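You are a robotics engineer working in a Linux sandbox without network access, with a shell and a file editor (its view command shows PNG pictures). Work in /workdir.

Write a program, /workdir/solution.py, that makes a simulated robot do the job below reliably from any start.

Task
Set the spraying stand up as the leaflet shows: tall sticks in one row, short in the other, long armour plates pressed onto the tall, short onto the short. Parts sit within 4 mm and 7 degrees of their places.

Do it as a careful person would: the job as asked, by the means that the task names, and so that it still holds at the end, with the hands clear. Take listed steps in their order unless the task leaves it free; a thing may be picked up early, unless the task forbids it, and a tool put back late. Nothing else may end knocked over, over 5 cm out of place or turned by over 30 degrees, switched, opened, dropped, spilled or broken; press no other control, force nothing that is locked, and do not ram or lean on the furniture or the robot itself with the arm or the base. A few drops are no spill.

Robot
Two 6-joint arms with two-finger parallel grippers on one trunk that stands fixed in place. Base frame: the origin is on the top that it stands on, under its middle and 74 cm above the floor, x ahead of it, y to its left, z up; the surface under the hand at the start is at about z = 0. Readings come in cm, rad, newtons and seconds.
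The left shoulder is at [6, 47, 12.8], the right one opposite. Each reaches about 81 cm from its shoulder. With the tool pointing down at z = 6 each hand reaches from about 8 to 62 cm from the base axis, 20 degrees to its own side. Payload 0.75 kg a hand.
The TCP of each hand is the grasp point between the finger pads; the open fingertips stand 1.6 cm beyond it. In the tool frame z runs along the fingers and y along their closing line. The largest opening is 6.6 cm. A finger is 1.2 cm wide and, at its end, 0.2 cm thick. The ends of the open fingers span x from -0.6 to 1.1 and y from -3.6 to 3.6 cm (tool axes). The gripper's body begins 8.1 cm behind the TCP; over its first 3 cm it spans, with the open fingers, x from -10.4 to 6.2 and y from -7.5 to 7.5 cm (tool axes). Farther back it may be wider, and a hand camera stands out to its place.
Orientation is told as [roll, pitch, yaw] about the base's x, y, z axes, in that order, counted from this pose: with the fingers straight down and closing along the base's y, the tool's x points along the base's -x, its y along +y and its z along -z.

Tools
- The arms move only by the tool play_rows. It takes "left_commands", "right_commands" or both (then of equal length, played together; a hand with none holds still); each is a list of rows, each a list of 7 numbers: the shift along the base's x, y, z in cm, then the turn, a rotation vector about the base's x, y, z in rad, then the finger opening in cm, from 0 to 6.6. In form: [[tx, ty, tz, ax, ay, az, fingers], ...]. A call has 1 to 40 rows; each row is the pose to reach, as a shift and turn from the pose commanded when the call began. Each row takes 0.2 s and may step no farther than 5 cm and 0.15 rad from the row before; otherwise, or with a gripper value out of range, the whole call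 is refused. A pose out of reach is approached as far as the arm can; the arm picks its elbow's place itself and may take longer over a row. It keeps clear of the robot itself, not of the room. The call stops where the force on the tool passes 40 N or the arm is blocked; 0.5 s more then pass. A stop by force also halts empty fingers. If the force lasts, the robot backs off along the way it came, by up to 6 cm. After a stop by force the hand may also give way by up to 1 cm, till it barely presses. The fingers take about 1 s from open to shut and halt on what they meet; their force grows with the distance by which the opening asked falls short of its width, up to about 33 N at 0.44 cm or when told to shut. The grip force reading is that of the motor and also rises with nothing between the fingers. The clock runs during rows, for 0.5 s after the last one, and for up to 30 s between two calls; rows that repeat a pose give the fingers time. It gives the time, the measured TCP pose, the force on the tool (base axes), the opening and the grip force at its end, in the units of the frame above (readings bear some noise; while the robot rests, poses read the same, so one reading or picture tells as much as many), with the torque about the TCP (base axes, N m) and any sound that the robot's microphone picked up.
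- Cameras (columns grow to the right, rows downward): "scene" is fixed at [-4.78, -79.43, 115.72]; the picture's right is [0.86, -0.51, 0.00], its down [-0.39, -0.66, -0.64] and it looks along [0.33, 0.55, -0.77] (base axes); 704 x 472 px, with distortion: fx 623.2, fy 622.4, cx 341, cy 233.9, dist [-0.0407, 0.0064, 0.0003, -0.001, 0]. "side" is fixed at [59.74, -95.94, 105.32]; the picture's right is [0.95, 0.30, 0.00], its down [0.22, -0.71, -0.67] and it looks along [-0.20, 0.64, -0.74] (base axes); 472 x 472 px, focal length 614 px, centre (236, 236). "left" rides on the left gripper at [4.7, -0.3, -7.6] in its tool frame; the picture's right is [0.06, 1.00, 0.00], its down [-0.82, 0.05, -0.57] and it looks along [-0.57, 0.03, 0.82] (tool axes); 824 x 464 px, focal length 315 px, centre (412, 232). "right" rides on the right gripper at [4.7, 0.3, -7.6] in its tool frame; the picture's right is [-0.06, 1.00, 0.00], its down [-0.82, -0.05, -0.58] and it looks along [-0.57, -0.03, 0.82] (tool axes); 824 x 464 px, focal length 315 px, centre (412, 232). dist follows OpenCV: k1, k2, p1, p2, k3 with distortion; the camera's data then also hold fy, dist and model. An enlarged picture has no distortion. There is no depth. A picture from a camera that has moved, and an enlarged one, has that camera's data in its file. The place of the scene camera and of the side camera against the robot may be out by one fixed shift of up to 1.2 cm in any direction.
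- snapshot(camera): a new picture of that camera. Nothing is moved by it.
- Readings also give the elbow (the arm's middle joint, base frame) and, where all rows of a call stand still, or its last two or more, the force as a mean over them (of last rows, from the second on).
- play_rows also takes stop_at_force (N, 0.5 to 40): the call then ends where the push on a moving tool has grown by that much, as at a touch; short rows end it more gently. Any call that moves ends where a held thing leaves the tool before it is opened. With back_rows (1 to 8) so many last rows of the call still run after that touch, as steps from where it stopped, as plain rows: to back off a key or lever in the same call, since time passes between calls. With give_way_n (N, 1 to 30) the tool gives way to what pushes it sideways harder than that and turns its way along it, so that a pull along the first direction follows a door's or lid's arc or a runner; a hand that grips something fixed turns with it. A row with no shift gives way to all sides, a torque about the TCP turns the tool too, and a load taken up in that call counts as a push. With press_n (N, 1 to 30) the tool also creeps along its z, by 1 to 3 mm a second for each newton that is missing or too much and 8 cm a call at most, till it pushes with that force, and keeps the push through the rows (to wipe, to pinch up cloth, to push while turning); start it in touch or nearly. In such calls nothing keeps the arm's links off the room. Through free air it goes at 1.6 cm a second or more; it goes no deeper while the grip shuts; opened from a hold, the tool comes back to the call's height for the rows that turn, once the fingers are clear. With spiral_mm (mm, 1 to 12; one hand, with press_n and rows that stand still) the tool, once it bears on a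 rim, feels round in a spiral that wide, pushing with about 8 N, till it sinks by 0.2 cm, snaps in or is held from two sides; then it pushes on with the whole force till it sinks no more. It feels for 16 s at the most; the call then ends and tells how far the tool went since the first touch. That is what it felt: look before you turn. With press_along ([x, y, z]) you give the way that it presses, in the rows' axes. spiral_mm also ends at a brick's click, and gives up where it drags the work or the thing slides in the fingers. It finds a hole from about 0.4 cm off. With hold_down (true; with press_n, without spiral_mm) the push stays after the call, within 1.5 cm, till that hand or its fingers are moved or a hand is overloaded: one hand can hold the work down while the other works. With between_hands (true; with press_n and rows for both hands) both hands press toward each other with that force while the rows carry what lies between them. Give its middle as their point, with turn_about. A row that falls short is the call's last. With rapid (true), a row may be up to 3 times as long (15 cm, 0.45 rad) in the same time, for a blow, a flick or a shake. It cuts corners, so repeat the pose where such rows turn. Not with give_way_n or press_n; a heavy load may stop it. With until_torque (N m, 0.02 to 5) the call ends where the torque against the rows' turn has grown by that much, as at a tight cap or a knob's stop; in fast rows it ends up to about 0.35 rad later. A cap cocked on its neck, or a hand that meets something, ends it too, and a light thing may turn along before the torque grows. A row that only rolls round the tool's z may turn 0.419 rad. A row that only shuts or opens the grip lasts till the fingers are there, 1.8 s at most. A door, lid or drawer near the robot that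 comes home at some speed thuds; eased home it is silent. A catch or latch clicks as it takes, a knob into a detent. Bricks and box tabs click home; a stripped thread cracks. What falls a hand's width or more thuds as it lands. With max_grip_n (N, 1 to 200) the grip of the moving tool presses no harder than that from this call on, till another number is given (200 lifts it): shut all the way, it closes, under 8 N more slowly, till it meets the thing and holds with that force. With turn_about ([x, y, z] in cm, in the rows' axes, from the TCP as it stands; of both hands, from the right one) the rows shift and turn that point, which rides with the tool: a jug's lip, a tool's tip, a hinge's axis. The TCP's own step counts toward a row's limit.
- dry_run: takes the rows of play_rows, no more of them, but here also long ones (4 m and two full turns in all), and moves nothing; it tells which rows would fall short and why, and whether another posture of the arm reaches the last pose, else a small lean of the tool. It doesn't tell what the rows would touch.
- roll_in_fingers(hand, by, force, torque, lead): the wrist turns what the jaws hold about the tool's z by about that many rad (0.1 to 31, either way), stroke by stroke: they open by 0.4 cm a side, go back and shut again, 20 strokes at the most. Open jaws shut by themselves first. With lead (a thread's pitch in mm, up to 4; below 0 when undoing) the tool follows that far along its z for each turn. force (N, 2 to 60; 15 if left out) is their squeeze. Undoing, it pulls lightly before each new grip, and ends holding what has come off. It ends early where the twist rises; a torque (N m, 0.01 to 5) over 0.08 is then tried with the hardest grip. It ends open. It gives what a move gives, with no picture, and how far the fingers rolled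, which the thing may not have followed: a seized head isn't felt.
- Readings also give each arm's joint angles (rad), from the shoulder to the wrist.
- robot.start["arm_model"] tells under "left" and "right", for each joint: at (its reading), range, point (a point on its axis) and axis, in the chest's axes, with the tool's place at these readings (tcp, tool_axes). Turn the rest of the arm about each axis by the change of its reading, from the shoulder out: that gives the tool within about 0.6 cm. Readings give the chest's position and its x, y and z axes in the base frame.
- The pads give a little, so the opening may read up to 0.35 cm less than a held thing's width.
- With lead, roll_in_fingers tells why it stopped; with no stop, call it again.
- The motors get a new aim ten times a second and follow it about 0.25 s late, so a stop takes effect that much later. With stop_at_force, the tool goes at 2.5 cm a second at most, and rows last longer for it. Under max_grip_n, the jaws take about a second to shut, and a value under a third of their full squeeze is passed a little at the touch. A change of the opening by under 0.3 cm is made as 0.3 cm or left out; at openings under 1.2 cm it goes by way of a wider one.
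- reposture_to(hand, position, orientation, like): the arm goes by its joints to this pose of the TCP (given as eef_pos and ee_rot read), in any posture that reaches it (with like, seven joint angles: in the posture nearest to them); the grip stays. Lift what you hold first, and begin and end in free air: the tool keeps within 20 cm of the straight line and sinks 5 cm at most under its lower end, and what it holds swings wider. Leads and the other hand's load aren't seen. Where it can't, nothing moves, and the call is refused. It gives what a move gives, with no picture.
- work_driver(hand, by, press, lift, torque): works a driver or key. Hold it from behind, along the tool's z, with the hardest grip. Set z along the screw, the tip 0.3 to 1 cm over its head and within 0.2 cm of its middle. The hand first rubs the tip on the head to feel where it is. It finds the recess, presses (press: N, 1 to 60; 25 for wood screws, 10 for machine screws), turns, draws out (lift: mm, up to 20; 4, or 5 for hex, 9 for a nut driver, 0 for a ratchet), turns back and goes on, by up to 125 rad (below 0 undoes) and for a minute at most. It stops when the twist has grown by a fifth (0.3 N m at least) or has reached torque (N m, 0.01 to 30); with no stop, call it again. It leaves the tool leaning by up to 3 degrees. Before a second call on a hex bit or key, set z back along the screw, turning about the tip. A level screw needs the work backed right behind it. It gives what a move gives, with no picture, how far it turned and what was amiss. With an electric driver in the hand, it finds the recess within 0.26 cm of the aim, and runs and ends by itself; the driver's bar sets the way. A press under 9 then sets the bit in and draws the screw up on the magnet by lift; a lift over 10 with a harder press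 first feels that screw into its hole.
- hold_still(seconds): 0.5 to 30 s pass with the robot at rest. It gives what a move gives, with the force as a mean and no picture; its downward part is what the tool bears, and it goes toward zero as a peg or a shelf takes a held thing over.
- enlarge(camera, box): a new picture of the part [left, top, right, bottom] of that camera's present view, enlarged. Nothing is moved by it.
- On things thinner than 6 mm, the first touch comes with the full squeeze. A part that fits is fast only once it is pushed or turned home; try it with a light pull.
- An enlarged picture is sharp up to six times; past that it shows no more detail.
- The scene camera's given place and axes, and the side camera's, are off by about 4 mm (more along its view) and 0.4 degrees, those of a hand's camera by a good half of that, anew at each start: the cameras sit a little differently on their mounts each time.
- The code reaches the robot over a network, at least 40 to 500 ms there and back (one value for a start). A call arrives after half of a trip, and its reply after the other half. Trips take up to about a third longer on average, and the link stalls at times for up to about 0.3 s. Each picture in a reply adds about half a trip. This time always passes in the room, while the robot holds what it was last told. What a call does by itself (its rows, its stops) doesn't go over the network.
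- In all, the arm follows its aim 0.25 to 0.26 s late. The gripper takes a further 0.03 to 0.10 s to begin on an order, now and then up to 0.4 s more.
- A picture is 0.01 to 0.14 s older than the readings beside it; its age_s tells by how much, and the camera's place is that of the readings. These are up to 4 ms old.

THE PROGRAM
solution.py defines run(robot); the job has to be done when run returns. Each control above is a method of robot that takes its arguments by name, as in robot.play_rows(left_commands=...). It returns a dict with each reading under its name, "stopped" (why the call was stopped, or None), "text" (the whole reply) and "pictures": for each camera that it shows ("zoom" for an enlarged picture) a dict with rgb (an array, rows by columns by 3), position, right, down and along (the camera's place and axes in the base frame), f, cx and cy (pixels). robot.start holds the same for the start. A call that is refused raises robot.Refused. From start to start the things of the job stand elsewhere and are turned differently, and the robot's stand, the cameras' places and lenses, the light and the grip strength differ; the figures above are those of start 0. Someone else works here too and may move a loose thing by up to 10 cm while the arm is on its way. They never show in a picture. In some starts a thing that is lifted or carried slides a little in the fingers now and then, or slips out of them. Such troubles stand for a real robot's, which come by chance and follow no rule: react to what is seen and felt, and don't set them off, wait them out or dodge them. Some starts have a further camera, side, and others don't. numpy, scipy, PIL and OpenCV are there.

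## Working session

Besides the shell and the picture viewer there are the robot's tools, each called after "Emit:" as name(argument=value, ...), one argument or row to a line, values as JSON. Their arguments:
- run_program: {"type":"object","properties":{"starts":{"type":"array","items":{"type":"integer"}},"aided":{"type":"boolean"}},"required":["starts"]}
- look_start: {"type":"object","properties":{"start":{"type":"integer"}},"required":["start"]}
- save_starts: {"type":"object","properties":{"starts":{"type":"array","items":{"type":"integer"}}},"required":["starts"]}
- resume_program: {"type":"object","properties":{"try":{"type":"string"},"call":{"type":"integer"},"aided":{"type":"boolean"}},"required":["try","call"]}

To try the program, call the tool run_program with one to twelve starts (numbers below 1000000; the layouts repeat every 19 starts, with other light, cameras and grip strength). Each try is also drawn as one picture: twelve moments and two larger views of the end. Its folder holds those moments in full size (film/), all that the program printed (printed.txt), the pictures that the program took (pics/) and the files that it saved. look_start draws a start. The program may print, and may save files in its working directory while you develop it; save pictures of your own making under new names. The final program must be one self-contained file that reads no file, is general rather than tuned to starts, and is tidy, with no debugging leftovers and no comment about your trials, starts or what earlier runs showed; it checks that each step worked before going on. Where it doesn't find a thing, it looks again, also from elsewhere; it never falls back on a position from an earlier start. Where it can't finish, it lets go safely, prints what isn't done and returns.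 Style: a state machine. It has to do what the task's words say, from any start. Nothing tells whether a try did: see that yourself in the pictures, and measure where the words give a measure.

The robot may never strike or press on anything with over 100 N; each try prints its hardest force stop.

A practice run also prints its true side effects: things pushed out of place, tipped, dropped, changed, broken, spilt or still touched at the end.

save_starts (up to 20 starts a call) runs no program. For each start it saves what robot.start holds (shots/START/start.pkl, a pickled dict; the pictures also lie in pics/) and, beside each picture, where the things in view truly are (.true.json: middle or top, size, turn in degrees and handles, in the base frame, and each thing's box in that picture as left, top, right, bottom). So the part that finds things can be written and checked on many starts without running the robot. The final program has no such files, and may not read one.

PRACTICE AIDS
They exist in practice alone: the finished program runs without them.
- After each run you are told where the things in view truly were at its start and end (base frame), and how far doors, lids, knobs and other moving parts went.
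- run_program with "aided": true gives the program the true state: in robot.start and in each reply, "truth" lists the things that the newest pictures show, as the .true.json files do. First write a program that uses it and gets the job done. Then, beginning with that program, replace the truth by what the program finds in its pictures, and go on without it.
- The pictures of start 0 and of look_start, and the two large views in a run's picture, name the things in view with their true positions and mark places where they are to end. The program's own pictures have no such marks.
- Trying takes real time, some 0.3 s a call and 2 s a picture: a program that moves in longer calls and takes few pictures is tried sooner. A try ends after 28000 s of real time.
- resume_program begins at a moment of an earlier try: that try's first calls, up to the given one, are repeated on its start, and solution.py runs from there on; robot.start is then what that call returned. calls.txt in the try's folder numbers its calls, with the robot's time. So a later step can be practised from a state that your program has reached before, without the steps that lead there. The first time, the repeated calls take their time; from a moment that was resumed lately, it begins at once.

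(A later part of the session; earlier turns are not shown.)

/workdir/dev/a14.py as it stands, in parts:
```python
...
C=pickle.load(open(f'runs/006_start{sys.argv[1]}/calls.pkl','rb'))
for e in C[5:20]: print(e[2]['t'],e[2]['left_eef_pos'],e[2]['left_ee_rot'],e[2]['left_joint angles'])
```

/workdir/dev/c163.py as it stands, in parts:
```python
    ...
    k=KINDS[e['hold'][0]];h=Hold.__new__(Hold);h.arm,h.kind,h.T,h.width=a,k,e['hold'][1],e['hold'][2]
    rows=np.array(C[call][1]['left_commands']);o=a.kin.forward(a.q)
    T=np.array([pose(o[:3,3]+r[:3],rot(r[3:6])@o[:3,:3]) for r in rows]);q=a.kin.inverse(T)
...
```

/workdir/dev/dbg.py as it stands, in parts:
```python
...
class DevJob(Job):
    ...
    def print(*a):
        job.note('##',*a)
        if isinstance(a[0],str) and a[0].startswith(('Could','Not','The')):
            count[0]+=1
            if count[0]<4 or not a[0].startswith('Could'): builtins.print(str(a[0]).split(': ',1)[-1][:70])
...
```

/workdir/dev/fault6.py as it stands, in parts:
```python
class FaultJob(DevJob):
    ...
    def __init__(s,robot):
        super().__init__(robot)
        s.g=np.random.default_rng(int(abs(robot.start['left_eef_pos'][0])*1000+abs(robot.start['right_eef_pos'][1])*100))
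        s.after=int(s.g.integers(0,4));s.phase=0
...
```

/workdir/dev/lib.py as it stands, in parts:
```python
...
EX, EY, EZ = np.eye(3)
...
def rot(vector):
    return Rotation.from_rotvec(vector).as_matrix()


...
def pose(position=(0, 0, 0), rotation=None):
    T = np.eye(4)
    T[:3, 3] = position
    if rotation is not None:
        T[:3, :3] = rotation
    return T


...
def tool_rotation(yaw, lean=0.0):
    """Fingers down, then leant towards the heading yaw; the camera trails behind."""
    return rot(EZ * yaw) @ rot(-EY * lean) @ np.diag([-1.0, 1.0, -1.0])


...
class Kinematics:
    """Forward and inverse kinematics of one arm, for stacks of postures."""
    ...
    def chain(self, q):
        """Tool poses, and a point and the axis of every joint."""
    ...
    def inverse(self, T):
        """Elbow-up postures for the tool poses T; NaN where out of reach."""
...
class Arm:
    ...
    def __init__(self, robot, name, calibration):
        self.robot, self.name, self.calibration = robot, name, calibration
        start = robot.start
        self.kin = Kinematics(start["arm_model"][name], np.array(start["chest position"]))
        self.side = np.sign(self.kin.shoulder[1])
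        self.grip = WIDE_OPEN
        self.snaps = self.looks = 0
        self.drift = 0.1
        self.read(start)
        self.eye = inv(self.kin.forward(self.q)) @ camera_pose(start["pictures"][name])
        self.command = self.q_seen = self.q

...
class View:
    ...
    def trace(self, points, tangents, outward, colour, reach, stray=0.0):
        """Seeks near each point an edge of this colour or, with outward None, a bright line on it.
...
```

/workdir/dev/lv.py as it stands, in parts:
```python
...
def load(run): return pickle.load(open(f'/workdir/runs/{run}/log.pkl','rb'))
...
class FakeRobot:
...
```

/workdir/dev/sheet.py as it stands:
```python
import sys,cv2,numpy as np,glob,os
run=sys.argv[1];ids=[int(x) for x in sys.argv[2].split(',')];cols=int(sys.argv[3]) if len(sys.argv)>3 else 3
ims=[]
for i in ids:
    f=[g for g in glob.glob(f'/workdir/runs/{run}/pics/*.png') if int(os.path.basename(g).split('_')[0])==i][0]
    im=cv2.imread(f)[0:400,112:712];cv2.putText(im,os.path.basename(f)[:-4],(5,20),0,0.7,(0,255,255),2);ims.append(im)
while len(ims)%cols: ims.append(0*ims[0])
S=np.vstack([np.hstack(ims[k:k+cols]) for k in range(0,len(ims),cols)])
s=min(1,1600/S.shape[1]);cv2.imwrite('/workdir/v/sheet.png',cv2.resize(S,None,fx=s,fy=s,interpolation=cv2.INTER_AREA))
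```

Emit:
run_program(
  starts=[180,181,182,183,184,185,186,187,188,192],
)

```text
start 180: the program ran to its end; ended at 1553 s after 848 calls; force stops 0; side effects: none; picture: runs/051_start180/film.png
truly, at the start (base frame, cm): tall painting stick middle [39.0, 19.0, 6.1], turned -90.0 degrees; tall painting stick middle [39.0, 24.0, 6.1], turned -90.0 degrees; tall painting stick middle [39.0, 29.0, 6.1], turned -90.0 degrees; tall painting stick middle [39.0, 34.0, 6.1], turned -90.0 degrees; short painting stick middle [39.0, -19.0, 4.6], turned -90.0 degrees; short painting stick middle [39.0, -24.0, 4.6], turned -90.0 degrees; short painting stick middle [39.0, -29.0, 4.6], turned -90.0 degrees; short painting stick middle [39.0, -34.0, 4.6], turned -90.0 degrees; long bent armour plate middle [35.1, 18.8, 1.5], turned -111.0 degrees; long bent armour plate middle [30.2, 31.9, 1.5], turned 99.0 degrees; long bent armour plate middle [23.8, -8.5, 1.5], turned -18.0 degrees; long bent armour plate middle [23.3, 4.7, 1.5], turned 25.0 degrees; short bent armour plate middle [47.0, -1.7, 0.9], turned -51.0 degrees; short bent armour plate middle [44.2, -41.5, 0.7], turned 7.0 degrees; short bent armour plate middle [21.5, -21.3, 1.5], turned -46.0 degrees; short bent armour plate middle [13.7, -30.7, 0.9], turned 88.0 degrees
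truly, at the end (base frame, cm): tall painting stick middle [39.2, -8.1, 6.5], turned -167.0 degrees; tall painting stick middle [39.2, -2.7, 6.5], turned -60.0 degrees; tall painting stick middle [39.1, 2.7, 6.5], turned -64.0 degrees; tall painting stick middle [39.2, 8.1, 6.5], turned -117.0 degrees; short painting stick middle [33.8, 8.1, 5.0], turned -150.0 degrees; short painting stick middle [33.8, -8.1, 5.0], turned -68.0 degrees; short painting stick middle [33.7, -2.7, 5.0], turned 100.0 degrees; short painting stick middle [33.8, 2.7, 5.0], turned -127.0 degrees; long bent armour plate middle [39.2, 8.1, 11.2], turned 90.0 degrees; long bent armour plate middle [39.2, -8.1, 11.2], turned -92.0 degrees; long bent armour plate middle [39.1, 2.7, 11.2], turned -88.0 degrees; long bent armour plate middle [39.2, -2.7, 11.2], turned 91.0 degrees; short bent armour plate middle [33.8, -8.1, 8.2], turned -90.0 degrees; short bent armour plate middle [33.8, 2.7, 8.2], turned 88.0 degrees; short bent armour plate middle [33.8, 8.1, 8.2], turned 89.0 degrees; short bent armour plate middle [33.7, -2.7, 8.2], turned -90.0 degrees
the fingers do not get round the long plate
drop hole 5 after 1
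The stand is set up.
real 2069 cpu 260 troubles 1

start 181: the program ran to its end; ended at 1288 s after 736 calls; force stops 0; side effects: none; picture: runs/051_start181/film.png
truly, at the start (base frame, cm): tall painting stick middle [44.0, 19.0, 6.1], turned -90.0 degrees; tall painting stick middle [44.0, 24.0, 6.1], turned -90.0 degrees; tall painting stick middle [44.0, 29.0, 6.1], turned -90.0 degrees; tall painting stick middle [44.0, 34.0, 6.1], turned -90.0 degrees; short painting stick middle [44.0, -19.0, 4.6], turned -90.0 degrees; short painting stick middle [44.0, -24.0, 4.6], turned -90.0 degrees; short painting stick middle [44.0, -29.0, 4.6], turned -90.0 degrees; short painting stick middle [44.0, -34.0, 4.6], turned -90.0 degrees; long bent armour plate middle [38.9, 18.4, 1.5], turned 8.0 degrees; long bent armour plate middle [52.1, 38.3, 1.0], turned 120.0 degrees; long bent armour plate middle [23.5, 34.3, 1.5], turned 123.0 degrees; long bent armour plate middle [26.0, -2.2, 1.5], turned 62.0 degrees; short bent armour plate middle [35.6, -20.1, 1.5], turned 171.0 degrees; short bent armour plate middle [33.7, -34.8, 1.5], turned -155.0 degrees; short bent armour plate middle [24.1, -20.1, 1.5], turned 17.0 degrees; short bent armour plate middle [27.5, -34.1, 1.5], turned 45.0 degrees
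truly, at the end (base frame, cm): tall painting stick middle [44.4, -8.1, 6.5], turned 169.0 degrees; tall painting stick middle [44.2, 8.2, 6.5], turned -91.0 degrees; tall painting stick middle [44.2, 2.7, 6.5], turned -104.0 degrees; tall painting stick middle [44.3, -2.6, 6.5], turned -119.0 degrees; short painting stick middle [38.8, 8.1, 5.0], turned -29.0 degrees; short painting stick middle [39.0, -8.1, 5.0], turned -24.0 degrees; short painting stick middle [38.9, -2.7, 5.0], turned -118.0 degrees; short painting stick middle [38.8, 2.7, 5.0], turned -118.0 degrees; long bent armour plate middle [44.4, -8.1, 11.2], turned -90.0 degrees; long bent armour plate middle [44.2, 8.2, 11.2], turned -89.0 degrees; long bent armour plate middle [44.2, 2.7, 11.2], turned -89.0 degrees; long bent armour plate middle [44.3, -2.6, 11.2], turned 92.0 degrees; short bent armour plate middle [38.8, 8.1, 8.2], turned -90.0 degrees; short bent armour plate middle [38.9, -2.7, 8.2], turned -88.0 degrees; short bent armour plate middle [38.8, 2.7, 8.2], turned 92.0 degrees; short bent armour plate middle [39.0, -8.1, 8.2], turned 91.0 degrees
the long plate does not show where it was
drop hole 4 after 3
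the short plate finds no stick under it
the fingers do not get round the long plate
The stand is set up.
real 1755 cpu 190 troubles 3

start 182: the program ran to its end; ended at 1469 s after 809 calls; force stops 0; side effects: none; picture: runs/051_start182/film.png
truly, at the start (base frame, cm): tall painting stick middle [44.0, 19.0, 6.1], turned -90.0 degrees; tall painting stick middle [44.0, 24.0, 6.1], turned -90.0 degrees; tall painting stick middle [44.0, 29.0, 6.1], turned -90.0 degrees; tall painting stick middle [44.0, 34.0, 6.1], turned -90.0 degrees; short painting stick middle [44.0, -19.0, 4.6], turned -90.0 degrees; short painting stick middle [44.0, -24.0, 4.6], turned -90.0 degrees; short painting stick middle [44.0, -29.0, 4.6], turned -90.0 degrees; short painting stick middle [44.0, -34.0, 4.6], turned -90.0 degrees; long bent armour plate middle [38.9, 16.7, 1.5], turned 84.0 degrees; long bent armour plate middle [51.8, 37.8, 1.2], turned 149.0 degrees; long bent armour plate middle [19.1, -1.1, 1.2], turned -6.0 degrees; long bent armour plate middle [23.1, 23.8, 1.5], turned -173.0 degrees; short bent armour plate middle [43.6, -14.0, 1.5], turned 171.0 degrees; short bent armour plate middle [43.7, -38.4, 1.5], turned -47.0 degrees; short bent armour plate middle [19.2, -7.3, 0.9], turned 74.0 degrees; short bent armour plate middle [24.3, -31.3, 1.5], turned -177.0 degrees
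truly, at the end (base frame, cm): tall painting stick middle [44.2, 8.1, 6.5], turned -104.0 degrees; tall painting stick middle [44.2, -8.0, 6.5], turned -151.0 degrees; tall painting stick middle [44.2, 2.8, 6.5], turned -102.0 degrees; tall painting stick middle [44.2, -2.7, 6.5], turned -118.0 degrees; short painting stick middle [38.8, 2.8, 5.0], turned -119.0 degrees; short painting stick middle [38.8, 8.1, 5.0], turned -41.0 degrees; short painting stick middle [38.8, -8.0, 5.0], turned -1.0 degrees; short painting stick middle [38.8, -2.7, 5.0], turned -119.0 degrees; long bent armour plate middle [44.2, 8.1, 11.2], turned -90.0 degrees; long bent armour plate middle [44.2, -8.0, 11.2], turned 91.0 degrees; long bent armour plate middle [44.2, -2.7, 11.2], turned -90.0 degrees; long bent armour plate middle [44.2, 2.8, 11.2], turned -90.0 degrees; short bent armour plate middle [38.8, -2.7, 8.2], turned 90.0 degrees; short bent armour plate middle [38.8, 2.8, 8.2], turned -89.0 degrees; short bent armour plate middle [38.8, -8.0, 8.2], turned -90.0 degrees; short bent armour plate middle [38.8, 8.1, 8.2], turned -90.0 degrees
the tall stick misses its hole
the fingers do not get round the long plate
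the fingers do not get round the long plate
drop hole 4 after 1
The stand is set up.
real 2052 cpu 275 troubles 7

start 183: the program ran to its end; ended at 1114 s after 647 calls; force stops 0; side effects: none; picture: runs/051_start183/film.png
truly, at the start (base frame, cm): tall painting stick middle [39.0, 19.0, 6.1], turned -90.0 degrees; tall painting stick middle [39.0, 24.0, 6.1], turned -90.0 degrees; tall painting stick middle [39.0, 29.0, 6.1], turned -90.0 degrees; tall painting stick middle [39.0, 34.0, 6.1], turned -90.0 degrees; short painting stick middle [39.0, -19.0, 4.6], turned -90.0 degrees; short painting stick middle [39.0, -24.0, 4.6], turned -90.0 degrees; short painting stick middle [39.0, -29.0, 4.6], turned -90.0 degrees; short painting stick middle [39.0, -34.0, 4.6], turned -90.0 degrees; long bent armour plate middle [33.8, 15.4, 1.5], turned 25.0 degrees; long bent armour plate middle [46.6, 41.2, 0.7], turned -90.0 degrees; long bent armour plate middle [14.5, -3.3, 1.2], turned 44.0 degrees; long bent armour plate middle [8.5, 14.0, 0.7], turned -43.0 degrees; short bent armour plate middle [44.2, -18.7, 1.5], turned 24.0 degrees; short bent armour plate middle [35.1, -29.5, 1.5], turned -151.0 degrees; short bent armour plate middle [20.1, -9.8, 1.5], turned 131.0 degrees; short bent armour plate middle [18.8, -33.8, 1.5], turned 110.0 degrees
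truly, at the end (base frame, cm): tall painting stick middle [39.2, -8.1, 6.5], turned -163.0 degrees; tall painting stick middle [39.1, 8.1, 6.5], turned -99.0 degrees; tall painting stick middle [39.2, 2.7, 6.5], turned -90.0 degrees; tall painting stick middle [39.1, -2.7, 6.5], turned -135.0 degrees; short painting stick middle [33.7, 8.1, 5.0], turned -137.0 degrees; short painting stick middle [33.8, -8.1, 5.0], turned -85.0 degrees; short painting stick middle [33.8, -2.6, 5.0], turned -51.0 degrees; short painting stick middle [33.8, 2.7, 5.0], turned -128.0 degrees; long bent armour plate middle [39.1, 8.1, 11.2], turned 90.0 degrees; long bent armour plate middle [39.2, -8.1, 11.2], turned 90.0 degrees; long bent armour plate middle [39.1, -2.7, 11.2], turned -92.0 degrees; long bent armour plate middle [39.2, 2.7, 11.2], turned 89.0 degrees; short bent armour plate middle [33.8, -2.6, 8.2], turned 90.0 degrees; short bent armour plate middle [33.8, -8.1, 8.2], turned -90.0 degrees; short bent armour plate middle [33.8, 2.7, 8.2], turned 89.0 degrees; short bent armour plate middle [33.7, 8.1, 8.2], turned -91.0 degrees
drop hole 4 after 1
The stand is set up.
real 1603 cpu 212 troubles 0

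start 184: the program ran to its end; ended at 1330 s after 746 calls; force stops 0; side effects: none; picture: runs/051_start184/film.png
truly, at the start (base frame, cm): tall painting stick middle [39.0, 19.0, 6.1], turned -90.0 degrees; tall painting stick middle [39.0, 24.0, 6.1], turned -90.0 degrees; tall painting stick middle [39.0, 29.0, 6.1], turned -90.0 degrees; tall painting stick middle [39.0, 34.0, 6.1], turned -90.0 degrees; short painting stick middle [39.0, -19.0, 4.6], turned -90.0 degrees; short painting stick middle [39.0, -24.0, 4.6], turned -90.0 degrees; short painting stick middle [39.0, -29.0, 4.6], turned -90.0 degrees; short painting stick middle [39.0, -34.0, 4.6], turned -90.0 degrees; long bent armour plate middle [27.9, 10.2, 1.5], turned -90.0 degrees; long bent armour plate middle [28.8, 39.3, 1.5], turned 61.0 degrees; long bent armour plate middle [18.5, 19.4, 1.5], turned 11.0 degrees; long bent armour plate middle [19.4, 3.2, 1.5], turned 47.0 degrees; short bent armour plate middle [43.4, -14.7, 1.5], turned -16.0 degrees; short bent armour plate middle [37.0, -39.1, 1.5], turned -68.0 degrees; short bent armour plate middle [23.6, -7.4, 1.5], turned -124.0 degrees; short bent armour plate middle [15.9, -29.8, 1.5], turned 150.0 degrees
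truly, at the end (base frame, cm): tall painting stick middle [39.2, 8.1, 6.5], turned -89.0 degrees; tall painting stick middle [39.2, 2.7, 6.5], turned -89.0 degrees; tall painting stick middle [39.3, -2.7, 6.5], turned -131.0 degrees; tall painting stick middle [39.3, -8.1, 6.5], turned -102.0 degrees; short painting stick middle [33.8, 8.1, 5.0], turned -151.0 degrees; short painting stick middle [33.9, -8.2, 5.0], turned -104.0 degrees; short painting stick middle [33.9, -2.7, 5.0], turned -97.0 degrees; short painting stick middle [33.8, 2.6, 5.0], turned -113.0 degrees; long bent armour plate middle [39.2, 8.1, 11.2], turned -90.0 degrees; long bent armour plate middle [39.3, -8.1, 11.2], turned -89.0 degrees; long bent armour plate middle [39.3, -2.7, 11.2], turned -89.0 degrees; long bent armour plate middle [39.2, 2.7, 11.2], turned 90.0 degrees; short bent armour plate middle [33.9, -2.7, 8.2], turned -90.0 degrees; short bent armour plate middle [33.9, -8.2, 8.2], turned 90.0 degrees; short bent armour plate middle [33.8, 2.6, 8.2], turned -88.0 degrees; short bent armour plate middle [33.8, 8.1, 8.2], turned -90.0 degrees
the tall stick misses its hole
the long plate is not where it was
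drop hole 5 after 3
the fingers closed to 0.0 cm on a short stick
The stand is set up.
real 1947 cpu 257 troubles 4

start 185: the program ran to its end; ended at 1334 s after 752 calls; force stops 0; side effects: none; picture: runs/051_start185/film.png
truly, at the start (base frame, cm): tall painting stick middle [44.0, 19.0, 6.1], turned -90.0 degrees; tall painting stick middle [44.0, 24.0, 6.1], turned -90.0 degrees; tall painting stick middle [44.0, 29.0, 6.1], turned -90.0 degrees; tall painting stick middle [44.0, 34.0, 6.1], turned -90.0 degrees; short painting stick middle [44.0, -19.0, 4.6], turned -90.0 degrees; short painting stick middle [44.0, -24.0, 4.6], turned -90.0 degrees; short painting stick middle [44.0, -29.0, 4.6], turned -90.0 degrees; short painting stick middle [44.0, -34.0, 4.6], turned -90.0 degrees; long bent armour plate middle [49.6, 12.0, 1.5], turned 90.0 degrees; long bent armour plate middle [37.4, 39.1, 1.5], turned -25.0 degrees; long bent armour plate middle [23.0, -9.2, 1.5], turned 20.0 degrees; long bent armour plate middle [27.6, 30.4, 1.5], turned 125.0 degrees; short bent armour plate middle [43.5, -14.8, 1.5], turned 19.0 degrees; short bent armour plate middle [39.3, -39.3, 1.5], turned -106.0 degrees; short bent armour plate middle [21.1, -2.0, 1.5], turned 168.0 degrees; short bent armour plate middle [14.7, -22.1, 0.7], turned 167.0 degrees
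truly, at the end (base frame, cm): tall painting stick middle [44.2, -8.1, 6.5], turned -178.0 degrees; tall painting stick middle [44.2, 2.7, 6.5], turned -81.0 degrees; tall painting stick middle [44.1, 8.1, 6.5], turned -104.0 degrees; tall painting stick middle [44.1, -2.7, 6.5], turned -135.0 degrees; short painting stick middle [38.7, 8.1, 5.0], turned -25.0 degrees; short painting stick middle [38.8, -8.1, 5.0], turned -106.0 degrees; short painting stick middle [38.8, 2.7, 5.0], turned -119.0 degrees; short painting stick middle [38.8, -2.7, 5.0], turned -56.0 degrees; long bent armour plate middle [44.1, 8.1, 11.2], turned 91.0 degrees; long bent armour plate middle [44.2, -8.1, 11.2], turned -90.0 degrees; long bent armour plate middle [44.1, -2.7, 11.2], turned -90.0 degrees; long bent armour plate middle [44.2, 2.7, 11.2], turned -92.0 degrees; short bent armour plate middle [38.8, -8.1, 8.2], turned -89.0 degrees; short bent armour plate middle [38.8, -2.7, 8.2], turned -90.0 degrees; short bent armour plate middle [38.8, 2.7, 8.2], turned 91.0 degrees; short bent armour plate middle [38.7, 8.1, 8.2], turned -89.0 degrees
the long plate does not show where it was
drop hole 5 after 1
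the fingers do not get round the long plate
The stand is set up.
real 1879 cpu 258 troubles 2

start 186: the program ran to its end; ended at 1890 s after 959 calls; force stops 0; side effects: none; picture: runs/051_start186/film.png
truly, at the start (base frame, cm): tall painting stick middle [44.0, 14.0, 6.1], turned -90.0 degrees; tall painting stick middle [44.0, 19.0, 6.1], turned -90.0 degrees; tall painting stick middle [44.0, 24.0, 6.1], turned -90.0 degrees; tall painting stick middle [44.0, 29.0, 6.1], turned -90.0 degrees; short painting stick middle [44.0, -24.0, 4.6], turned -90.0 degrees; short painting stick middle [44.0, -29.0, 4.6], turned -90.0 degrees; short painting stick middle [44.0, -34.0, 4.6], turned -90.0 degrees; short painting stick middle [44.0, -39.0, 4.6], turned -90.0 degrees; long bent armour plate middle [50.2, 14.8, 1.5], turned 157.0 degrees; long bent armour plate middle [48.8, 23.2, 1.5], turned 70.0 degrees; long bent armour plate middle [27.3, -16.2, 1.5], turned -99.0 degrees; long bent armour plate middle [14.9, 11.4, 0.7], turned 29.0 degrees; short bent armour plate middle [32.2, -19.4, 1.5], turned 68.0 degrees; short bent armour plate middle [40.8, -29.5, 1.5], turned -111.0 degrees; short bent armour plate middle [14.3, -4.5, 0.7], turned -17.0 degrees; short bent armour plate middle [17.1, -30.2, 0.7], turned 35.0 degrees
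truly, at the end (base frame, cm): tall painting stick middle [44.0, -13.0, 6.5], turned 164.0 degrees; tall painting stick middle [44.1, -7.6, 6.5], turned -168.0 degrees; tall painting stick middle [44.2, 3.2, 6.5], turned -111.0 degrees; tall painting stick middle [44.1, -2.2, 6.5], turned -104.0 degrees; short painting stick middle [38.7, 3.2, 5.0], turned -113.0 degrees; short painting stick middle [38.7, -13.0, 5.0], turned 9.0 degrees; short painting stick middle [38.7, -7.6, 5.0], turned -159.0 degrees; short painting stick middle [38.7, -2.2, 5.0], turned 4.0 degrees; long bent armour plate middle [44.2, 3.2, 11.2], turned 87.0 degrees; long bent armour plate middle [44.1, -7.6, 11.2], turned -93.0 degrees; long bent armour plate middle [44.1, -2.2, 11.2], turned 88.0 degrees; long bent armour plate middle [44.0, -13.0, 11.2], turned 88.0 degrees; short bent armour plate middle [38.7, -2.2, 8.2], turned 87.0 degrees; short bent armour plate middle [38.7, -7.6, 8.2], turned -90.0 degrees; short bent armour plate middle [38.7, 3.2, 8.2], turned -91.0 degrees; short bent armour plate middle [38.7, -13.0, 8.2], turned 91.0 degrees
the tall stick misses its hole
the long plate does not show where it was
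drop hole 7 after 0
the fingers do not get round the long plate
The stand is set up.
real 2345 cpu 273 troubles 10

start 187: the program ran to its end; ended at 1147 s after 678 calls; force stops 0; side effects: none; picture: runs/051_start187/film.png
truly, at the start (base frame, cm): tall painting stick middle [44.0, 14.0, 6.1], turned -90.0 degrees; tall painting stick middle [44.0, 19.0, 6.1], turned -90.0 degrees; tall painting stick middle [44.0, 24.0, 6.1], turned -90.0 degrees; tall painting stick middle [44.0, 29.0, 6.1], turned -90.0 degrees; short painting stick middle [44.0, -24.0, 4.6], turned -90.0 degrees; short painting stick middle [44.0, -29.0, 4.6], turned -90.0 degrees; short painting stick middle [44.0, -34.0, 4.6], turned -90.0 degrees; short painting stick middle [44.0, -39.0, 4.6], turned -90.0 degrees; long bent armour plate middle [31.2, -2.1, 1.5], turned 13.0 degrees; long bent armour plate middle [30.1, 32.7, 1.5], turned 161.0 degrees; long bent armour plate middle [18.1, -14.3, 0.7], turned 177.0 degrees; long bent armour plate middle [27.2, -7.0, 1.5], turned -142.0 degrees; short bent armour plate middle [32.6, -16.5, 1.5], turned 142.0 degrees; short bent armour plate middle [50.4, -42.9, 1.5], turned -17.0 degrees; short bent armour plate middle [21.1, -0.9, 1.5], turned -41.0 degrees; short bent armour plate middle [20.0, -34.3, 1.3], turned -54.0 degrees
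truly, at the end (base frame, cm): tall painting stick middle [44.3, -13.0, 6.5], turned 169.0 degrees; tall painting stick middle [44.3, -7.6, 6.5], turned -178.0 degrees; tall painting stick middle [44.3, 3.2, 6.5], turned -104.0 degrees; tall painting stick middle [44.3, -2.2, 6.5], turned -117.0 degrees; short painting stick middle [38.9, 3.2, 5.0], turned -41.0 degrees; short painting stick middle [38.9, -13.0, 5.0], turned 28.0 degrees; short painting stick middle [38.9, -7.6, 5.0], turned -163.0 degrees; short painting stick middle [38.9, -2.2, 5.0], turned -121.0 degrees; long bent armour plate middle [44.3, 3.2, 11.2], turned -89.0 degrees; long bent armour plate middle [44.3, -13.0, 11.2], turned 91.0 degrees; long bent armour plate middle [44.3, -7.6, 11.2], turned -88.0 degrees; long bent armour plate middle [44.3, -2.2, 11.2], turned -90.0 degrees; short bent armour plate middle [38.9, -7.6, 8.2], turned 91.0 degrees; short bent armour plate middle [38.9, -2.2, 8.2], turned 89.0 degrees; short bent armour plate middle [38.9, 3.2, 8.2], turned -88.0 degrees; short bent armour plate middle [38.9, -13.0, 8.2], turned -90.0 degrees
drop hole 4 after 2
the short plate does not show where it was
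The stand is set up.
real 1698 cpu 209 troubles 1

start 188: the program ran to its end; ended at 1450 s after 711 calls; force stops 0; side effects: none; picture: runs/051_start188/film.png
truly, at the start (base frame, cm): tall painting stick middle [44.0, 9.0, 6.1], turned -90.0 degrees; tall painting stick middle [44.0, 14.0, 6.1], turned -90.0 degrees; tall painting stick middle [44.0, 19.0, 6.1], turned -90.0 degrees; tall painting stick middle [44.0, 24.0, 6.1], turned -90.0 degrees; short painting stick middle [44.0, -29.0, 4.6], turned -90.0 degrees; short painting stick middle [44.0, -34.0, 4.6], turned -90.0 degrees; short painting stick middle [44.0, -39.0, 4.6], turned -90.0 degrees; short painting stick middle [44.0, -44.0, 4.6], turned -90.0 degrees; long bent armour plate middle [35.1, 10.7, 1.5], turned 46.0 degrees; long bent armour plate middle [39.8, 20.8, 1.5], turned 168.0 degrees; long bent armour plate middle [24.7, -1.9, 1.5], turned -89.0 degrees; long bent armour plate middle [30.0, -12.5, 1.5], turned 22.0 degrees; short bent armour plate middle [47.7, -26.6, 1.5], turned 128.0 degrees; short bent armour plate middle [35.3, -47.0, 1.5], turned 169.0 degrees; short bent armour plate middle [19.5, -16.3, 1.1], turned -171.0 degrees; short bent armour plate middle [23.6, -40.6, 1.5], turned 172.0 degrees
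truly, at the end (base frame, cm): tall painting stick middle [44.1, -18.0, 6.5], turned -137.0 degrees; tall painting stick middle [44.1, -12.7, 6.5], turned -163.0 degrees; tall painting stick middle [44.2, -7.2, 6.5], turned -166.0 degrees; tall painting stick middle [44.2, -1.8, 6.5], turned -116.0 degrees; short painting stick middle [38.8, -18.1, 5.0], turned -89.0 degrees; short painting stick middle [38.7, -12.7, 5.0], turned -119.0 degrees; short painting stick middle [38.8, -7.3, 5.0], turned 130.0 degrees; short painting stick middle [38.7, -1.8, 5.0], turned -79.0 degrees; long bent armour plate middle [44.2, -1.8, 11.2], turned 92.0 degrees; long bent armour plate middle [44.1, -12.7, 11.2], turned 90.0 degrees; long bent armour plate middle [44.1, -18.0, 11.2], turned -90.0 degrees; long bent armour plate middle [44.2, -7.2, 11.2], turned 87.0 degrees; short bent armour plate middle [38.7, -1.8, 8.2], turned -93.0 degrees; short bent armour plate middle [38.8, -18.1, 8.2], turned 90.0 degrees; short bent armour plate middle [38.7, -12.7, 8.2], turned -90.0 degrees; duster middle [23.1, -76.2, 1.6], its own corners [[17.4, -82.6, 0.1], [13.3, -75.4, 0.3], [31.8, -74.3, 0.1], [29.7, -83.1, 0.1]], 27% lying open
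the long plate does not show where it was
drop hole 6 after 3
the left arm was stopped: stopped in row 10 (left hand): the arm was b
no short stick is in sight and in reach
The stand is set up.
real 2010 cpu 213 troubles 8

start 192: the program ran to its end; ended at 1271 s after 732 calls; force stops 0; side effects: none; picture: runs/051_start192/film.png
truly, at the start (base frame, cm): tall painting stick middle [44.0, 14.0, 6.1], turned -90.0 degrees; tall painting stick middle [44.0, 19.0, 6.1], turned -90.0 degrees; tall painting stick middle [44.0, 24.0, 6.1], turned -90.0 degrees; tall painting stick middle [44.0, 29.0, 6.1], turned -90.0 degrees; short painting stick middle [44.0, -24.0, 4.6], turned -90.0 degrees; short painting stick middle [44.0, -29.0, 4.6], turned -90.0 degrees; short painting stick middle [44.0, -34.0, 4.6], turned -90.0 degrees; short painting stick middle [44.0, -39.0, 4.6], turned -90.0 degrees; long bent armour plate middle [31.5, 5.7, 1.5], turned -90.0 degrees; long bent armour plate middle [42.5, 36.6, 1.0], turned 13.0 degrees; long bent armour plate middle [25.2, 26.9, 1.5], turned -85.0 degrees; long bent armour plate middle [21.2, 9.3, 1.5], turned 76.0 degrees; short bent armour plate middle [46.3, -19.3, 1.5], turned -40.0 degrees; short bent armour plate middle [52.0, -45.4, 0.7], turned 114.0 degrees; short bent armour plate middle [24.2, -7.6, 1.5], turned -27.0 degrees; short bent armour plate middle [17.2, -32.3, 0.7], turned -89.0 degrees
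truly, at the end (base frame, cm): tall painting stick middle [44.2, -13.0, 6.5], turned 166.0 degrees; tall painting stick middle [44.2, -7.6, 6.5], turned -151.0 degrees; tall painting stick middle [44.1, 3.2, 6.5], turned -108.0 degrees; tall painting stick middle [44.1, -2.2, 6.5], turned -118.0 degrees; short painting stick middle [38.7, 3.2, 5.0], turned -45.0 degrees; short painting stick middle [38.8, -13.1, 5.0], turned -108.0 degrees; short painting stick middle [38.8, -7.7, 5.0], turned 134.0 degrees; short painting stick middle [38.8, -2.3, 5.0], turned -120.0 degrees; long bent armour plate middle [44.2, -7.6, 11.2], turned -88.0 degrees; long bent armour plate middle [44.2, -13.0, 11.2], turned -89.0 degrees; long bent armour plate middle [44.1, 3.2, 11.2], turned 90.0 degrees; long bent armour plate middle [44.1, -2.2, 11.2], turned 92.0 degrees; short bent armour plate middle [38.8, -7.7, 8.2], turned -90.0 degrees; short bent armour plate middle [38.8, -2.3, 8.2], turned -89.0 degrees; short bent armour plate middle [38.7, 3.2, 8.2], turned -90.0 degrees; short bent armour plate middle [38.8, -13.1, 8.2], turned 90.0 degrees
the long plate does not come over its place
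drop hole 5 after 0
The stand is set up.
real 1799 cpu 211 troubles 1
```

```bash
cd /workdir && for s in 186 182; do echo $s; grep "##" runs/051_start$s/trace.txt | cut -c1-110; done; echo 188; awk '/## DROP/{f=1} f' runs/051_start188/trace.txt | grep -v "^CHOOSE>SEARCH\|^CHOOSE>INSPECT\|^CHOOSE>TURN\|RELEASE>CHECK\|^SEARCH>" | cut -c1-190 | tail -62
```

```text
186
## Could not put a stick into its hole: the tall stick misses its hole
## Could not hover over the part and measure it: the long plate does not show where it was
## DROP
## Could not turn a mounted plate into line: the fingers do not get round the long plate
## Could not put a stick into its hole: the short stick misses its hole
## Could not turn a mounted plate into line: the fingers do not get round the long plate
## Could not get clear after a step went wrong: the right arm was stopped: row 1 (row 1: the arm can't take th
## Could not turn a mounted plate into line: the fingers do not get round the long plate
## Could not turn a mounted plate into line: the fingers do not get round the long plate
## Could not turn a mounted plate into line: the fingers do not get round the long plate
## Could not hover over the part and measure it: the short stick does not show where it was
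## The stand is set up.
182
## Could not put a stick into its hole: the tall stick misses its hole
## Could not turn a mounted plate into line: the fingers do not get round the long plate
## Could not turn a mounted plate into line: the fingers do not get round the long plate
## Could not hover over the part and measure it: the short stick does not show where it was
## Could not turn a mounted plate into line: the fingers do not get round the long plate
## Could not turn a mounted plate into line: the fingers do not get round the long plate
## DROP
## Could not put a stick into its hole: the short stick misses its hole
## The stand is set up.
188
## DROP
CHOOSE>APPROACH call 517-517 look 136 t 1035.6 cpu 2.2 right short plate [ 47.78 -26.61   1.43] z[ 0.   -0.01  1.  ] w3.0 -> [24.5  -5.    1.45] cost 6.8 z[ 0.3   0.24 -0.92]
APPROACH>GRIP call 517-519 look 137 t None cpu 1.6 
GRIP>CARRY call 519-524 look 138 t 1054.9 cpu 0.4 
CARRY>ALIGN call 524-527 look 139 t 1062.6 cpu 0.6 
ALIGN>SET_DOWN call 527-528 look 140 t None cpu 1.8 
SET_DOWN>RELEASE call 528-530 look 140 t 1068.9 cpu 0.0 
CHECK>CHOOSE call 532-533 look 141 t None cpu 1.3 
INSPECT>CHOOSE call 533-535 look 142 t None cpu 1.1 
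TURN>CHECK call 535-545 look 143 t 1099.1 cpu 0.4 
CHECK>CHOOSE call 545-546 look 144 t None cpu 0.4 [ -0.02  -0.07   0.04   0.18   0.54 -14.54]True
TURN>CHECK call 546-558 look 145 t 1120.8 cpu 0.4 
CHECK>CHOOSE call 558-559 look 146 t None cpu 0.3 [-0.   -0.06  0.01  0.23  0.61  1.64]True
TURN>CHECK call 559-567 look 147 t 1137.3 cpu 0.4 
CHECK>CHOOSE call 567-568 look 148 t None cpu 0.7 [ 0.   -0.03  0.04 -0.35  0.68 14.19]True
TURN>CHECK call 568-577 look 149 t 1154.8 cpu 0.3 
CHECK>CHOOSE call 577-578 look 150 t None cpu 0.6 [-0.01 -0.04  0.06  0.61  1.58 -2.61]True
INSPECT>CHOOSE call 578-580 look 151 t None cpu 1.4 
## Could not look for parts that are not accounted for: the left arm was stopped: stopped in row 10 (left hand): the arm was blocked (upper arm on something outside); the commanded pose is n
RECOVER>CHOOSE call 597-599 look 159 t None cpu 0.2 
## Could not decide which part goes where next: no short stick is in sight and in reach
CHOOSE>RECOVER call 612-612 look 165 t None cpu 0.0 
RECOVER>CHOOSE call 612-614 look 166 t None cpu 1.0 
CHOOSE>APPROACH call 626-626 look 171 t None cpu 5.6 right short stick [43.28 -4.09  3.8 ] z[ 0.93  0.38 -0.  ] w1.2 -> [30.5  7.5  1.4] cost 38.8 z[ 0.41  0.33 -0.85]
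APPROACH>GRIP call 626-628 look 172 t None cpu 0.5 
GRIP>CARRY call 628-641 look 173 t 1301.6 cpu 1.6 
CARRY>ALIGN call 641-643 look 174 t 1305.8 cpu 0.3 
ALIGN>SET_DOWN call 643-644 look 175 t None cpu 2.3 
SET_DOWN>RELEASE call 644-648 look 175 t 1316.1 cpu 0.0 
CHECK>CHOOSE call 650-651 look 176 t None cpu 1.9 
CHOOSE>APPROACH call 651-651 look 176 t None cpu 1.1 left short stick [30.62  6.66  1.4 ] z[ 0.49  0.87 -0.  ] w1.2 -> 6 cost 6.5 z[-0.31 -0.54 -0.79]
APPROACH>GRIP call 651-655 look 177 t None cpu 2.5 
GRIP>CARRY call 655-660 look 178 t 1348.0 cpu 0.5 
CARRY>ALIGN call 660-663 look 179 t 1356.2 cpu 0.5 
ALIGN>INSERT call 663-669 look 182 t None cpu 1.9 
INSERT>RELEASE call 669-673 look 183 t 1370.6 cpu 0.3 
CHECK>CHOOSE call 675-676 look 184 t None cpu 2.9 [ 0.04 -0.27 -0.06 -0.12  0.18 -0.13]False
CHOOSE>APPROACH call 676-676 look 184 t None cpu 0.1 right short plate [24.4  -4.96  1.44] z[ 0. -0.  1.] w1.8 -> 6 cost 2.8 z[-0.  0. -1.]
APPROACH>GRIP call 676-680 look 185 t None cpu 1.8 
GRIP>CARRY call 680-686 look 186 t 1404.7 cpu 0.6 
CARRY>ALIGN call 686-688 look 187 t 1408.4 cpu 0.2 
ALIGN>PRESS call 688-693 look 189 t None cpu 1.1 
PRESS>RELEASE call 693-705 look 190 t 1434.7 cpu 1.8 
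CHECK>CHOOSE call 707-708 look 191 t None cpu 1.5 [-0.03  0.01 -0.02  0.24  1.13  0.07]True
INSPECT>CHOOSE call 708-710 look 192 t None cpu 1.2 
CHOOSE>FINISH call 710-710 look 192 t None cpu 0.0 
## The stand is set up.
FINISH>FINISH call 710-711 look 192 t 1450.1 cpu 0.0 
```

View /workdir/runs/051_start188/film.png

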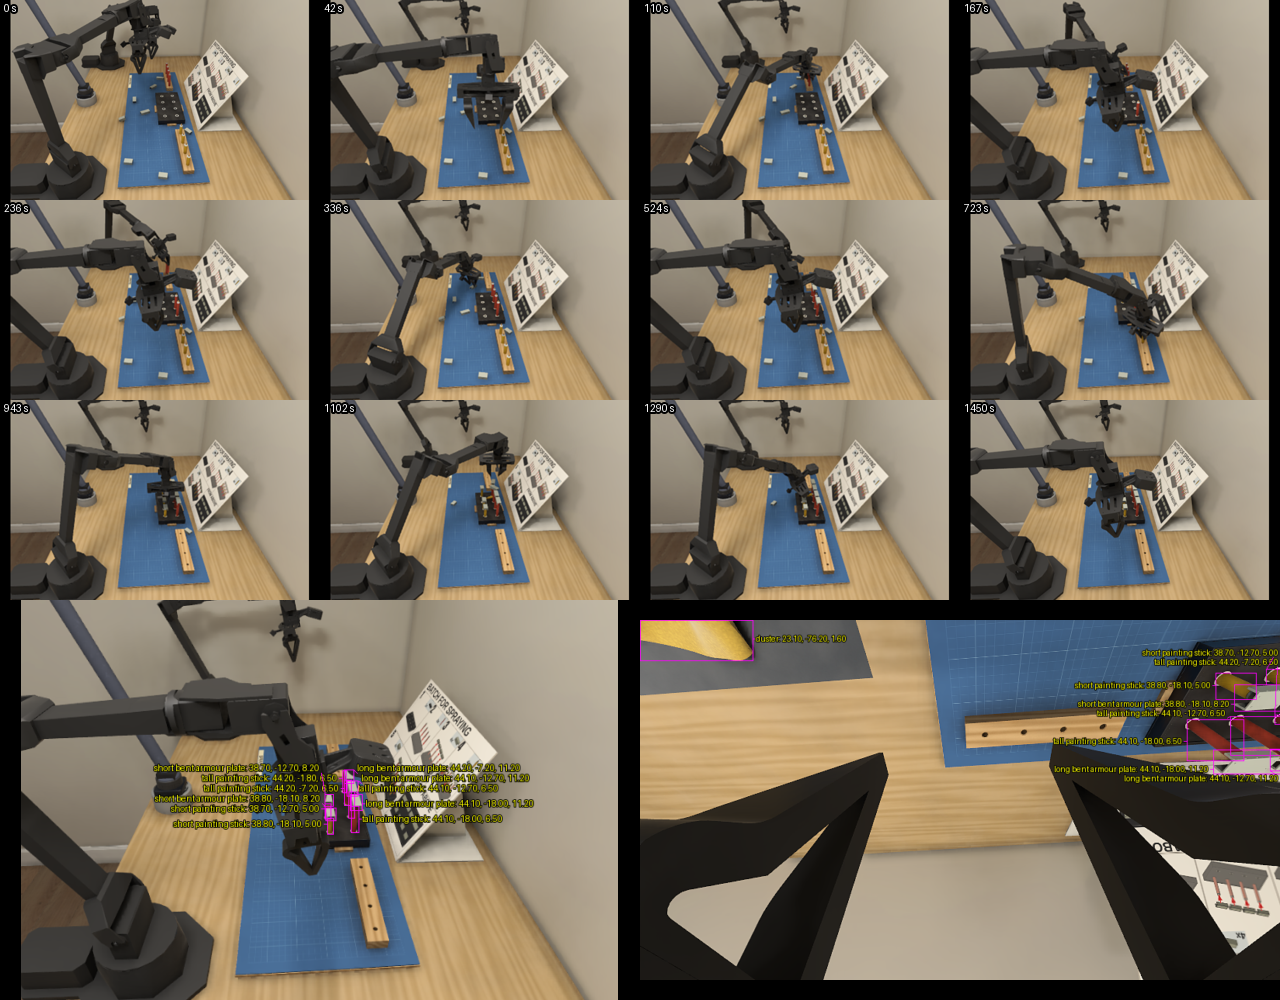

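```bash
cd /workdir && python3 - <<'EOF'
import pickle,numpy as np,glob
np.set_printoptions(precision=2,suppress=True,linewidth=200)
C=pickle.load(open('runs/051_start188/calls.pkl','rb'))
for i in range(590,599):
    n,k,r=C[i]
    if n=='snapshot': continue
    h='right' if 'right_commands' in k else 'left';rows=np.array(k[h+'_commands'])
    print(i,h,len(rows),rows[-1],'pos',r[h+'_eef_pos'],'elbow',r[h+'_elbow'],'q',r[h+'_joint angles'],'F',r[h+'_force'],r.get('heard',''),(r['stopped'] or '')[:90])
print('earlier blocks:')
for f in sorted(glob.glob('runs/*/trace.txt')):
    for l in open(f):
        if 'was blocked' in l: print(f[5:17],l[13:150].strip())
for f in sorted(glob.glob('runs/*/printed.txt')):
    for l in open(f):
        if 'was blocked' in l: print(f[5:17],l[:150].strip())
EOF
ids=$(ls runs/051_start188/pics | grep png | sort -n | awk -F_ '{print $1+0}' | tail -2 | paste -sd,); python3 dev/sheet.py 051_start188 $ids 2; ls runs/051_start188/film
```

```text
590 right 8 [-5.29 -7.74 -2.68  0.04  0.39 -0.49  6.6 ] pos [40.86, -21.1, 16.58] elbow [20.71, -38.81, 38.39] q [0.506, 0.386, 0.0, 1.285, 0.291, 1.658, -2.281] F [10.7, 6.5, 2.0]  
592 right 12 [ -1.66 -15.4    5.64  -0.24   0.04  -1.5    6.6 ] pos [39.29, -36.4, 22.77] elbow [10.7, -45.89, 43.0] q [0.223, -0.037, 0.0, 1.623, 0.148, 1.557, -1.059] F [7.5, 1.5, 3.2]  
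593 right 12 [-6.28 -9.93  1.22  0.01 -0.01 -1.25  6.6 ] pos [33.04, -46.48, 24.47] elbow [0.21, -46.89, 42.8] q [-0.021, -0.387, 0.0, 1.913, 0.054, 1.475, -0.045] F [6.0, 0.4, 2.8]  
594 left 9 [  7.85 -15.16  -8.41   0.08   0.43  -0.41   6.6 ] pos [40.22, 32.04, 15.8] elbow [18.19, 41.39, 40.31] q [0.431, 0.257, 0.0, 1.492, -0.037, 1.676, -0.017] F [-7.0, 2.1, -1.8]  
596 left 13 [-30.51   0.67  -1.32   0.    -0.16   0.92   6.6 ] pos [17.98, 29.31, 17.27] elbow [2.58, 51.3, 42.9] q [0.909, -0.375, 0.0, 2.143, 0.072, 1.506, 1.112] F [-1.4, 2.1, -3.3]  stopped in row 10 (left hand): the arm was blocked (upper arm on something outside); the c
597 left 3 [0.  0.  0.  0.  0.  0.  6.6] pos [18.02, 29.28, 17.32] elbow [2.58, 51.3, 42.9] q [0.909, -0.375, 0.0, 2.142, 0.07, 1.506, 1.112] F [-1.0, 3.7, -2.8]  
earlier blocks:
041_start143 park the arms and report: the left arm was stopped: stopped in row 15 (left hand): the arm was blocked; the commanded pose is now the mea
051_start188 look for parts that are not accounted for: the left arm was stopped: stopped in row 10 (left hand): the arm was blocked (upper arm on som
005_start0/p <run_path>.Trouble: the left arm was stopped: stopped in row 10 (left hand): the arm was blocked; the commanded pose is now the measured one
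00_0s.png
01_42s.png
02_110s.png
03_167s.png
04_236s.png
05_336s.png
06_524s.png
07_723s.png
08_943s.png
09_1102s.png
10_1290s.png
11_1450s.png
```

View /workdir/v/sheet.png

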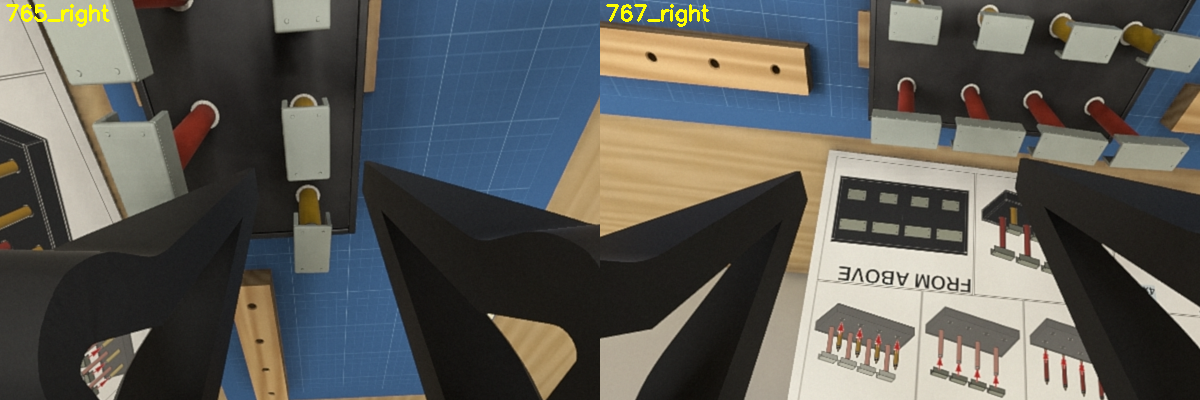

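```bash
cd /workdir && python3 - <<'EOF'
import pickle,numpy as np,glob
np.set_printoptions(precision=2,suppress=True,linewidth=200)
out={'left':[],'right':[]}
for f in sorted(glob.glob('runs/0[3-5]*/calls.pkl')):
    try: C=pickle.load(open(f,'rb'))
    except Exception: continue
    for h,sg in (('left',1),('right',-1)):
        best=(-9,None)
        for i,(n,k,r) in enumerate(C):
            if h+'_commands' not in k or h+'_elbow' not in r: continue
            e=np.array(r[h+'_elbow']);p=np.array(r[h+'_eef_pos']);q=r[h+'_joint angles']
            reach=30*np.sin(-q[1]);d=p[:2]-(6,47*sg);d/=np.linalg.norm(d)
            y=47+max(reach,0)*(-d[1]*sg)
            if y>best[0]: best=(y,f[5:17],i,e,p,q[:2],bool(r['stopped']))
        out[h].append(best)
for h in out:
    v=np.array([b[0] for b in out[h]]);print(h,len(v),np.percentile(v,[50,75,90,95,99]))
    for b in sorted(out[h],key=lambda b:-b[0])[:8]: print('  %.1f'%b[0],*b[1:])
EOF
cat src/20_kin.py | sed -n 1,116p | grep -n "def comfort" -A22
```

```text
left 165 [52.33 55.32 55.79 56.11 58.38]
  60.9 041_start146 37 [ 1.38 55.3  41.9 ] [12.77 27.55 15.44] [1.063, -0.513] False
  59.1 043_start165 264 [-2.1  53.92 41.5 ] [18.14 32.52 17.14] [0.702, -0.552] False
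  58.0 047_start26/ 240 [-0.5  54.71 41.72] [21.   31.25 16.97] [0.871, -0.531] False
  57.1 031_start94/ 355 [-3.49 54.6  40.88] [20.17 36.68 17.4 ] [0.679, -0.606] False
  56.5 047_start31/ 181 [ 0.9  51.8  42.59] [17.8  33.12 17.08] [0.75, -0.428] False
  56.5 041_start144 550 [ 2.99 51.6  42.9 ] [16.4  29.67 17.12] [0.995, -0.377] False
  56.2 035_start121 33 [ 5.59 50.8  43.12] [13.73 19.44 17.86] [1.473, -0.323] False
  56.2 032_start89/ 10 [ 2.6  51.81 42.8 ] [24.19 22.34 17.6 ] [0.96, -0.389] False
right 165 [54.41 55.48 56.95 57.53 62.8 ]
  65.0 051_start187 28 [  2.12 -61.51  39.41] [ 12.61 -31.64  14.89] [1.311, -0.71] False
  63.0 035_start116 113 [ -7.51 -60.09  36.88] [ 15.33 -37.71  16.17] [0.771, -0.859] False
  62.7 041_start137 35 [  0.09 -56.89  41.21] [ 12.09 -28.13  17.59] [1.035, -0.581] False
  60.0 051_start186 283 [  5.41 -54.71  42.4 ] [  8.9  -23.58  15.23] [1.492, -0.45] False
  58.7 031_start94/ 368 [ -0.48 -55.31  41.47] [ 18.93 -32.19  17.88] [0.908, -0.546] False
  58.1 033_start89/ 823 [  2.   -53.31  42.53] [ 15.59 -30.4    8.93] [1.005, -0.443] False
  57.7 043_start165 42 [  2.67 -52.5   42.71] [ 14.73 -28.56  14.01] [1.037, -0.407] False
  57.6 035_start123 631 [  4.   -52.51  42.82] [ 12.94 -29.68   7.78] [1.222, -0.389] False
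69:    def comfort(self, q):
70-        """Least room left (rad) to a joint limit, a stretched elbow or a straight wrist."""
71-        limits = np.minimum(q - self.limits[:, 0], self.limits[:, 1] - q).min(-1)
72-        elbow = -(self.angles0[2] + self.signs[2] * (q[..., 2] - self.q0[2])) - 0.35
73-        wrist = np.abs(self.bend0 + q[..., 4] - self.q0[4]) - 0.25
74-        return np.nan_to_num(np.minimum(limits, np.minimum(elbow, wrist)), nan=-9.0)
75-
76-    def gravity_arms(self, q):
77-        """Lever of the hand's weight about each joint, in units of 30 cm."""
78-        T, points, axes = self.chain(q)
79-        centre = T[..., :3, 3] - 12 * T[..., :3, 2] - 2 * T[..., :3, 0]
80-        return np.sum(axes * np.cross(centre[..., None, :] - points, -EZ), -1) / 30
81-
82-
83-class Calibration:
84-    """Kalman filter over both arms' errors and the stand's place on the mat."""
85-    OFFSET, SAG, PLAY, BASE, EYE = slice(0, 6), slice(6, 12), slice(12, 18), slice(18, 21), slice(21, 27)
86-    SIZE = 27
87-    PLAY_SIGMA = np.array([1.5, 1.5, 1.5, 2.5, 2.5, 3.0]) * 1e-3
88-
89-    def __init__(self, names, stand):
90-        per_arm = np.r_[np.array([2, 2, 2, 4, 4, 4]) * DEG, 0, 0.01, 0.01, 0.02, 0.02, 0,
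91-                        self.PLAY_SIGMA, 1.5, 1.5, 0.4, [0.25] * 3, [0.3 * DEG] * 3]
```

```bash
cd /workdir && cat > dev/y1.py <<'EOF'
from lv import *
import glob,collections
r0=FakeRobot(0);kin=Kinematics(r0.start['arm_model']['left'],np.array(r0.start['chest position']))
res=collections.defaultdict(list)
for f in sorted(glob.glob('/workdir/runs/0[3-5]*/calls.pkl')):
    try: C=pickle.load(open(f,'rb'));L=pickle.load(open(f.replace('calls','log'),'rb'))
    except Exception: continue
    if not L: continue
    prev=None;best=(0,)
    for i,(n,k,r) in enumerate(C):
        if 'left_eef_pos' not in r: continue
        T=pose(r['left_eef_pos'],Rotation.from_euler('xyz',r['left_ee_rot']).as_matrix()@tool_rotation(0))
        if 'left_commands' in k and prev is not None and len(k['left_commands'])>5:
            R=np.array(k['left_commands']);P=np.array([pose(prev[:3,3]+x[:3],rot(x[3:6])@prev[:3,:3]) for x in R])
            q=kin.inverse(P);ok=np.isfinite(q).all(1)
            if ok.any():
                q=q[ok];_,pts,ax=kin.chain(q);out=np.cross(ax[:,1],EZ)*np.sign(np.cross(ax[0,1],EZ)@(P[0,:3,3]-kin.shoulder))
                y=47+30*np.sin(q[:,1])*out[:,1]*(q[:,1]<0);j=y.argmax()
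                if y[j]>best[0]: best=(round(y[j],1),f[14:26],i,'end' if j>=len(y)-3 else 'start' if j<1 else 'mid',P[-1,:3,3].round(0))
        prev=T
    res[int(round(L[0]['mat'][1,3]/5)*5)].append(best)
for m in sorted(res):
    v=sorted(res[m],key=lambda b:-b[0]);print('mat y',m,len(v),'median',np.median([b[0] for b in v]))
    for b in v[:5]: print('   ',*b)
EOF
cd dev && python3 y1.py 2>&1 | tail -32
```

```text
mat y -10 18 median 50.2
    64.3 051_start188 596 end [10. 33. 14.]
    55.5 047_start19/ 388 end [24. 33. 17.]
    50.9 031_start95/ 212 mid [25. 22.  7.]
    50.7 035_start114 279 mid [25. 22.  7.]
    50.4 044_start171 205 mid [25. 23.  7.]
mat y -5 54 median 50.6
    53.5 035_start116 140 end [24. 28. 18.]
    51.8 035_start115 195 end [26. 37. 15.]
    50.9 050_start194 562 end [29. 36. 18.]
    50.7 030_start77/ 10 end [29. 17. 17.]
    50.7 030_start78/ 10 end [29. 17. 17.]
mat y 0 93 median 55.6
    60.0 041_start146 37 mid [13. 27. 16.]
    59.1 047_start26/ 240 end [21. 32. 17.]
    58.2 048_start32/ 40 mid [41. 19. 18.]
    57.5 048_start31/ 40 mid [40. 19. 17.]
    57.3 031_start94/ 355 end [20. 37. 17.]
```

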